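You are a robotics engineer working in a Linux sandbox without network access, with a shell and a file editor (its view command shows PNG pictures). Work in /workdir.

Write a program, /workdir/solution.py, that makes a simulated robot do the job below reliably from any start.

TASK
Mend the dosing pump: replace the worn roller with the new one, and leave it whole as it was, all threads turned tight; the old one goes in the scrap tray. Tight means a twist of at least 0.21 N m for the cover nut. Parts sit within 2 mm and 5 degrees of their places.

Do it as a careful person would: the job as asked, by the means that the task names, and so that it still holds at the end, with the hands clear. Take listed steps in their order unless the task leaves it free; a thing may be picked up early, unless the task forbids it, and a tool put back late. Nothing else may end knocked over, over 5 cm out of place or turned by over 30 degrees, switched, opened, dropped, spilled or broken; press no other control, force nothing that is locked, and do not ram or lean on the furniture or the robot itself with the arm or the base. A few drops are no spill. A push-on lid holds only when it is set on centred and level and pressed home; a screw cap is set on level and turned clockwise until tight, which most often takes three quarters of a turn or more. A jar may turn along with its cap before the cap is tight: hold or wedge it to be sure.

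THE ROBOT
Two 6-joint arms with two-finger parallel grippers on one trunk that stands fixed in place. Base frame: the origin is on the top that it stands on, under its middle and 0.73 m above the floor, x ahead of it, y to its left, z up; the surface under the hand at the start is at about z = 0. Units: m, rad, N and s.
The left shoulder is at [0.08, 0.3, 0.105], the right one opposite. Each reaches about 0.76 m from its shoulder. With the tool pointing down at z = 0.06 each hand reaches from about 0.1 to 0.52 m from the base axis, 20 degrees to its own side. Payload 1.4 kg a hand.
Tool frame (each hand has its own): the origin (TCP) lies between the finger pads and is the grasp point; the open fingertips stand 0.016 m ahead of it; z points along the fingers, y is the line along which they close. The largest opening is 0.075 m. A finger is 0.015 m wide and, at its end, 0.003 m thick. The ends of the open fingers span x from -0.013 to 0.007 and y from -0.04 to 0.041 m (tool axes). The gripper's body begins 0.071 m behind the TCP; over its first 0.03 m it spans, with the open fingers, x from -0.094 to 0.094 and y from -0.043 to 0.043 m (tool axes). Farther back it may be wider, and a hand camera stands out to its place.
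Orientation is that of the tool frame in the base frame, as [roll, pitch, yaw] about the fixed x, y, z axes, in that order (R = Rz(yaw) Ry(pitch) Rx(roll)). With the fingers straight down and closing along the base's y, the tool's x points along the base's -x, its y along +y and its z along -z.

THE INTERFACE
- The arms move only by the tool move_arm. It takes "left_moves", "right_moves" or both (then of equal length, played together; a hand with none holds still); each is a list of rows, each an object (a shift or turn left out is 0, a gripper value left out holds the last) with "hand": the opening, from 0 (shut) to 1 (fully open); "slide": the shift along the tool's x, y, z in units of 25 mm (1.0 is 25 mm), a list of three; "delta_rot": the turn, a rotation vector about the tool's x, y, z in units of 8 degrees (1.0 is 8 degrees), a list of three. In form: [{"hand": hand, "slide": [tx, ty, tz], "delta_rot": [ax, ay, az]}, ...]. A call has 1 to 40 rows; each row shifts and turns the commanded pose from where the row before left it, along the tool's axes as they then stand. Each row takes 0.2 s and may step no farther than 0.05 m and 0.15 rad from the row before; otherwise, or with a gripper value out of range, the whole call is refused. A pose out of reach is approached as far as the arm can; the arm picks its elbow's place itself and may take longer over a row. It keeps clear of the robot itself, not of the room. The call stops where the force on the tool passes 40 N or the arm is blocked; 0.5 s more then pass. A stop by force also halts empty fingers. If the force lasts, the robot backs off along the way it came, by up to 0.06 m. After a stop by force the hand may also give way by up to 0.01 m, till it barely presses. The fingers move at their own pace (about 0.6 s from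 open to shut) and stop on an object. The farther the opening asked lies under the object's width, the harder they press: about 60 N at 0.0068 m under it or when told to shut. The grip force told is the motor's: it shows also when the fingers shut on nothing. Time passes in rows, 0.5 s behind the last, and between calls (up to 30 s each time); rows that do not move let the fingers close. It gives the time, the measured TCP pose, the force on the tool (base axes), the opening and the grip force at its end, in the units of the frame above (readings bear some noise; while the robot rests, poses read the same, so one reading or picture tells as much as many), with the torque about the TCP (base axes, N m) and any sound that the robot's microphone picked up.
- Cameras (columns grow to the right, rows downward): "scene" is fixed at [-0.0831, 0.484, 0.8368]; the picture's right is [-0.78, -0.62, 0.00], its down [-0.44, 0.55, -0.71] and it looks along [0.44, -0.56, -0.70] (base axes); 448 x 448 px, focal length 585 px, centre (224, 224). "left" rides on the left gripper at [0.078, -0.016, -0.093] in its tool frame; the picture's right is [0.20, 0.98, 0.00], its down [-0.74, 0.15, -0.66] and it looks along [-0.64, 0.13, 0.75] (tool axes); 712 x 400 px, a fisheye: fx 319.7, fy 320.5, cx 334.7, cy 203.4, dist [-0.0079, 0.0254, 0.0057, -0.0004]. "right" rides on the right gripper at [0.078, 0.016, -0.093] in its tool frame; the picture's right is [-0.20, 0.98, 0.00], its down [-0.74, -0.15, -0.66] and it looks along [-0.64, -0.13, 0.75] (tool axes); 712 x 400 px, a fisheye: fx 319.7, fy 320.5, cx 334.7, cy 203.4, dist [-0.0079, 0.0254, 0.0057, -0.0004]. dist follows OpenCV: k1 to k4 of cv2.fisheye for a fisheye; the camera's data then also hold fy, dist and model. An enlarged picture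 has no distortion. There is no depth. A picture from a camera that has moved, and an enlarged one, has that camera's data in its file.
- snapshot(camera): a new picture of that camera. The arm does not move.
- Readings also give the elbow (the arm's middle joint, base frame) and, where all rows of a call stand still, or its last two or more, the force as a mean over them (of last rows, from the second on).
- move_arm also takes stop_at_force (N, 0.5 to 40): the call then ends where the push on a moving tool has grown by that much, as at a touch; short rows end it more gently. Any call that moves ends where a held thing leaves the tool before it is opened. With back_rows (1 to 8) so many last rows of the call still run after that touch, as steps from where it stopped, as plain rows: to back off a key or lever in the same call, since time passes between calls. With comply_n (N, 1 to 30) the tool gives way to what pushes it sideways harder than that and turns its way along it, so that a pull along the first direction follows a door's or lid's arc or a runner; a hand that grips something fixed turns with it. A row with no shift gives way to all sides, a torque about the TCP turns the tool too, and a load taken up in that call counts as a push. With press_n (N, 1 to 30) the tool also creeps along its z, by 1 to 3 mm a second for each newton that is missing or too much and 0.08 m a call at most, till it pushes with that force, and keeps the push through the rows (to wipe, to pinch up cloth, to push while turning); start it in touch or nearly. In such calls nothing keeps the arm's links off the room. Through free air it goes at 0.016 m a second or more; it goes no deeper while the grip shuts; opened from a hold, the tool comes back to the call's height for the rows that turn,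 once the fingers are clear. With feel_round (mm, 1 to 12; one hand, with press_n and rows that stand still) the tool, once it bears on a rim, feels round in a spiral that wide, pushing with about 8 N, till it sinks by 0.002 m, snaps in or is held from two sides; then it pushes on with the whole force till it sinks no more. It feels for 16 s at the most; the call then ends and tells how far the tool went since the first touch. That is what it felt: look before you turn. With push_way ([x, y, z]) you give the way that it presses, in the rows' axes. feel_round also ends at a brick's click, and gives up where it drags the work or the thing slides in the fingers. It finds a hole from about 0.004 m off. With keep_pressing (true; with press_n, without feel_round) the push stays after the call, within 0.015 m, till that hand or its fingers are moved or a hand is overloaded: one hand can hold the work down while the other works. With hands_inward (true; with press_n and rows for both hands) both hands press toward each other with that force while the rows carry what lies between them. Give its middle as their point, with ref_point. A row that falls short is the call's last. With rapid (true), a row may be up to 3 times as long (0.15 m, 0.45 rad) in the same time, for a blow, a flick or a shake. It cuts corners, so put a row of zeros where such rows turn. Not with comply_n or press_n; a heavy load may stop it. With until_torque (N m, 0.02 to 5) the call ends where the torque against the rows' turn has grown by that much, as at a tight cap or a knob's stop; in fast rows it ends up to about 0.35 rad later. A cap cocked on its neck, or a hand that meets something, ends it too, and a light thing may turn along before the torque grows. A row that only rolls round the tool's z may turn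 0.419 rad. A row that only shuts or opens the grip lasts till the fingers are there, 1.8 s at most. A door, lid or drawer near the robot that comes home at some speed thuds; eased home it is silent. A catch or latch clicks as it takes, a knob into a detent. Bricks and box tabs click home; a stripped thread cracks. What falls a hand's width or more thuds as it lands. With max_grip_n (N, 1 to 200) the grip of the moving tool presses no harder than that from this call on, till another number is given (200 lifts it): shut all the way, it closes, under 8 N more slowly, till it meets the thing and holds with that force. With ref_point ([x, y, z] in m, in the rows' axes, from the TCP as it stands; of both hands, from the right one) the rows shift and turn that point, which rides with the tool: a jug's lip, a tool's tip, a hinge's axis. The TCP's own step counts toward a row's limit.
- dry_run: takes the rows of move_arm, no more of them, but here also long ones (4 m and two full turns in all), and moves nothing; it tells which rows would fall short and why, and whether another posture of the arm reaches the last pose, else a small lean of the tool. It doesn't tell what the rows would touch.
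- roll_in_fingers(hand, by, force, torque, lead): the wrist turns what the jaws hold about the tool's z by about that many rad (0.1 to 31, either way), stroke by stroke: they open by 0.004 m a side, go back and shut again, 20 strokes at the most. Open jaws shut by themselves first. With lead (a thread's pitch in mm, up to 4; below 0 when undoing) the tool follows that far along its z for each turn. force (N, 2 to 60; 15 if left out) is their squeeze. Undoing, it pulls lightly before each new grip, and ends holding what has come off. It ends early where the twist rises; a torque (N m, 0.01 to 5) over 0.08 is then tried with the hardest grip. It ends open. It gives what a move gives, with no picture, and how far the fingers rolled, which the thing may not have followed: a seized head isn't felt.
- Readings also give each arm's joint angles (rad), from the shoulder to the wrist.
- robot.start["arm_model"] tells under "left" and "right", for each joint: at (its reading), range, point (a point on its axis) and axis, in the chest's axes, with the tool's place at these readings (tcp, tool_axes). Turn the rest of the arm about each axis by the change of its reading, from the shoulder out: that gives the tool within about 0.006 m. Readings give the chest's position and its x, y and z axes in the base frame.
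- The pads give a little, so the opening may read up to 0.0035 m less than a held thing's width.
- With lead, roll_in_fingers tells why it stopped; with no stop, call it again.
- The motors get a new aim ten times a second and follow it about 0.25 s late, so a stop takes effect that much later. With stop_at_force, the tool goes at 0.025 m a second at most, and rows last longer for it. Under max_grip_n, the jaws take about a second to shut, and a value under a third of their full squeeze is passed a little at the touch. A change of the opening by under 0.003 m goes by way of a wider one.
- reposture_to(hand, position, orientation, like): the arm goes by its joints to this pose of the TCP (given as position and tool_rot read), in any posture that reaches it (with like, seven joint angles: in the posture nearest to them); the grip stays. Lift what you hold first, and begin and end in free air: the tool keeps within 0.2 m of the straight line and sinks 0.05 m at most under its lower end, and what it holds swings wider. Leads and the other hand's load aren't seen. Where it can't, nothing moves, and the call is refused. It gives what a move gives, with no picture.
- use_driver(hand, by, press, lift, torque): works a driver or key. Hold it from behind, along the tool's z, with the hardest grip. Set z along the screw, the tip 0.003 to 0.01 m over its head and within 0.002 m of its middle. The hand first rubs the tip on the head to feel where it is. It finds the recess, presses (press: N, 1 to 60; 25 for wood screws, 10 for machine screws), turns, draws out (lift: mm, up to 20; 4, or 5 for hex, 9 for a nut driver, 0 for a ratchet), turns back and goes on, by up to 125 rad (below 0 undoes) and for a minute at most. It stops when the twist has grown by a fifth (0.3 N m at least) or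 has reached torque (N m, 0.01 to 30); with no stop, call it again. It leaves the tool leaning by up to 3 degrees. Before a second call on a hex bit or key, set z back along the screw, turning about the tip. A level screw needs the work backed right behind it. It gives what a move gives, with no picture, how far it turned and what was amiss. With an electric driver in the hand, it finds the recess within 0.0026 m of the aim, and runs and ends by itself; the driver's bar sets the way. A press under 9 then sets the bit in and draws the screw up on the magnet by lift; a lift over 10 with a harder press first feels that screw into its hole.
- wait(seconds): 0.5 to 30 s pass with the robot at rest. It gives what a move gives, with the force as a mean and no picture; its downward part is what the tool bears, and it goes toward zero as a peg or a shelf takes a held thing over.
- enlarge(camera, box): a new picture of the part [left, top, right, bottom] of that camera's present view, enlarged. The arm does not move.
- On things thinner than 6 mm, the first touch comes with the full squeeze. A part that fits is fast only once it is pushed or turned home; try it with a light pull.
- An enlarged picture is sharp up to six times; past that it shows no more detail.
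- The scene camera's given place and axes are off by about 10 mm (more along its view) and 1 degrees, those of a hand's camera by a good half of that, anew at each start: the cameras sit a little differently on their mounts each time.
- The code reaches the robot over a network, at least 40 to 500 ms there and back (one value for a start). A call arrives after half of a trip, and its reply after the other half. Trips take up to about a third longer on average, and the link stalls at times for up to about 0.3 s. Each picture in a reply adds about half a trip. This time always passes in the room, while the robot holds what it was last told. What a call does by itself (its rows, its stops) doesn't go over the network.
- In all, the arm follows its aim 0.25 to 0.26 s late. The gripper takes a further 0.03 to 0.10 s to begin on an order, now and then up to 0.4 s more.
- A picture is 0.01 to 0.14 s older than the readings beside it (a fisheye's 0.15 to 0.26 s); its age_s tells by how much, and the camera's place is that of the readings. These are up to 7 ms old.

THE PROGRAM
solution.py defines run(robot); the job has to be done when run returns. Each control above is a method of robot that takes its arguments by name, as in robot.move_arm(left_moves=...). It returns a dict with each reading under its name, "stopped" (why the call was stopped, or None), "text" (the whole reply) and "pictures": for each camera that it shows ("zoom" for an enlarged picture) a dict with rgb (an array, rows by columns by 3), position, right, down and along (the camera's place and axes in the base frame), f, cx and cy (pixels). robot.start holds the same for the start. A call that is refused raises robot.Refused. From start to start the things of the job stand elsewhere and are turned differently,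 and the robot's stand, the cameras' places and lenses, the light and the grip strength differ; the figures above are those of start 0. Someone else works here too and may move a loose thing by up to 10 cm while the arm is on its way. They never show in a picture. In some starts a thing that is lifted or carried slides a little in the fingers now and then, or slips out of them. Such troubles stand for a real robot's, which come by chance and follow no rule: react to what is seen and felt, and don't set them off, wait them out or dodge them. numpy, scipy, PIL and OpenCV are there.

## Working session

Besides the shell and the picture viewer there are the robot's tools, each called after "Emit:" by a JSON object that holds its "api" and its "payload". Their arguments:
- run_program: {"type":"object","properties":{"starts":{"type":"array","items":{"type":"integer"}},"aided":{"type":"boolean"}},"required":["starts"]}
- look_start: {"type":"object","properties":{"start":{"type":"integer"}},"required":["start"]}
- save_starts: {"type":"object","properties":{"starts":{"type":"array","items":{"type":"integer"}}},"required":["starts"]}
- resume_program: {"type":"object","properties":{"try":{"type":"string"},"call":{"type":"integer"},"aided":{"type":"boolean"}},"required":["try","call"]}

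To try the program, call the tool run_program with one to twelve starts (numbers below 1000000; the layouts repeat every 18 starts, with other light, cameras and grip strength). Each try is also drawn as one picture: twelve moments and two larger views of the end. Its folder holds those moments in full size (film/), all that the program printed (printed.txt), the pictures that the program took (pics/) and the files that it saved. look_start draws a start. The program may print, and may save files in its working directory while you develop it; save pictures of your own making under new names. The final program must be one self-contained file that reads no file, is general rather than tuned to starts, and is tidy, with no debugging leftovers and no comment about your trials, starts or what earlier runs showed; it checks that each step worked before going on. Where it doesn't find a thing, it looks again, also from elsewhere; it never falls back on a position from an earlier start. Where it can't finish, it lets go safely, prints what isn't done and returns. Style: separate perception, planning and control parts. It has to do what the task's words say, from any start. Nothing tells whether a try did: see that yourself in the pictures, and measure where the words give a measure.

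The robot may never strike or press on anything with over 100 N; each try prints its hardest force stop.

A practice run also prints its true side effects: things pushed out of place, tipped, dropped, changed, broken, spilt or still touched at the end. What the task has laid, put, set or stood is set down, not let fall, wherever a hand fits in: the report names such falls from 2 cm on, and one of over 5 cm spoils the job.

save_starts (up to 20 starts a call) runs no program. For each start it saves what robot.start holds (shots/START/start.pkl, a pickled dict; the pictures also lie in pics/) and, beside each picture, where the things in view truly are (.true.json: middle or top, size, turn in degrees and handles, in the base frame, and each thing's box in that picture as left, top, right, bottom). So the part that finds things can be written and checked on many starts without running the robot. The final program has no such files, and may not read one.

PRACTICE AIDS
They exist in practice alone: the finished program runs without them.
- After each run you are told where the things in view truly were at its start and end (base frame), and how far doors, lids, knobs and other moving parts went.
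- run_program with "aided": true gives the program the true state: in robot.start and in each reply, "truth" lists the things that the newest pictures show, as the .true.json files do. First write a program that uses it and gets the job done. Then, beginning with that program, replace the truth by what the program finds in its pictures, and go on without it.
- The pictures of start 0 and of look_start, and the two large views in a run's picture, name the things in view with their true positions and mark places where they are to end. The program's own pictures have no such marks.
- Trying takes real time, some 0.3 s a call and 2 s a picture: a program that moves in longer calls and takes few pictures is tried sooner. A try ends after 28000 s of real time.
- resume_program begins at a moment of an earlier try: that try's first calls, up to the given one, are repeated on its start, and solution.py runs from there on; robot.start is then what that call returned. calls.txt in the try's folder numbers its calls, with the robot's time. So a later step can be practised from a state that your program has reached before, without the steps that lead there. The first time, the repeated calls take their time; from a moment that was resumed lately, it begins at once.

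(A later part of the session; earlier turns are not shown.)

View /workdir/dev/cover64.png

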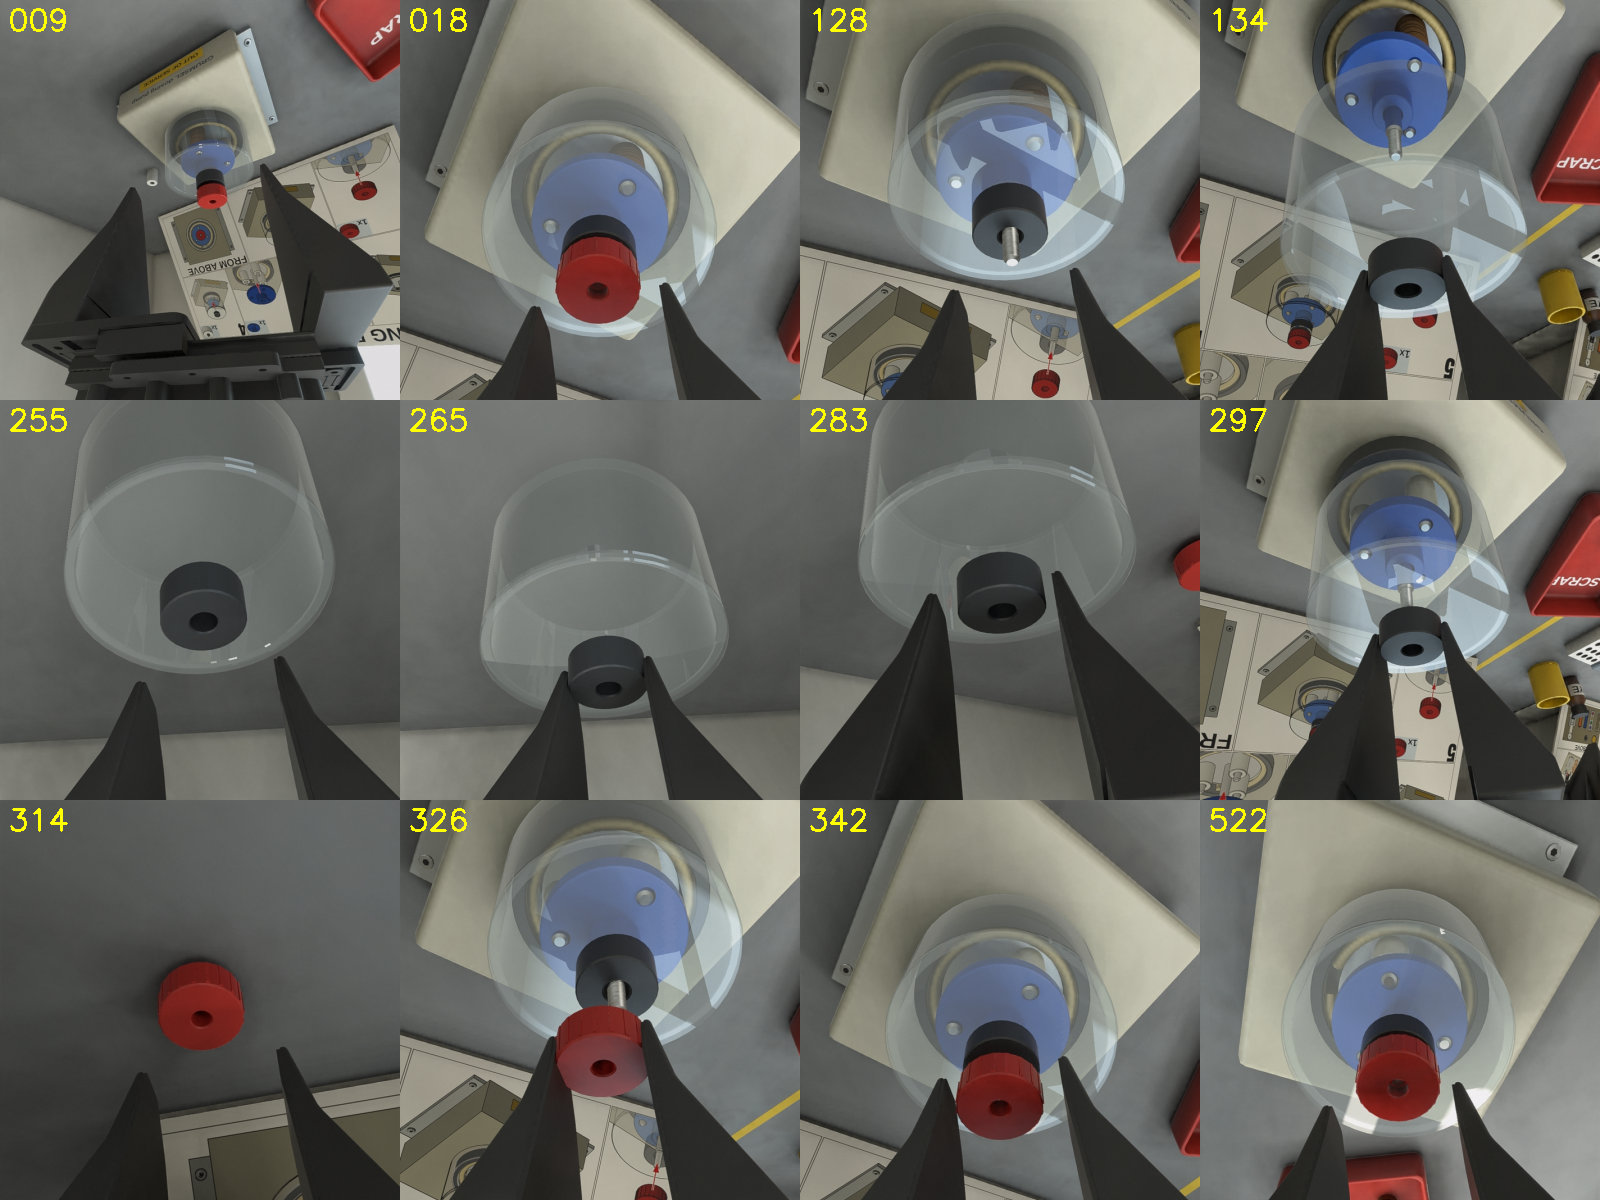

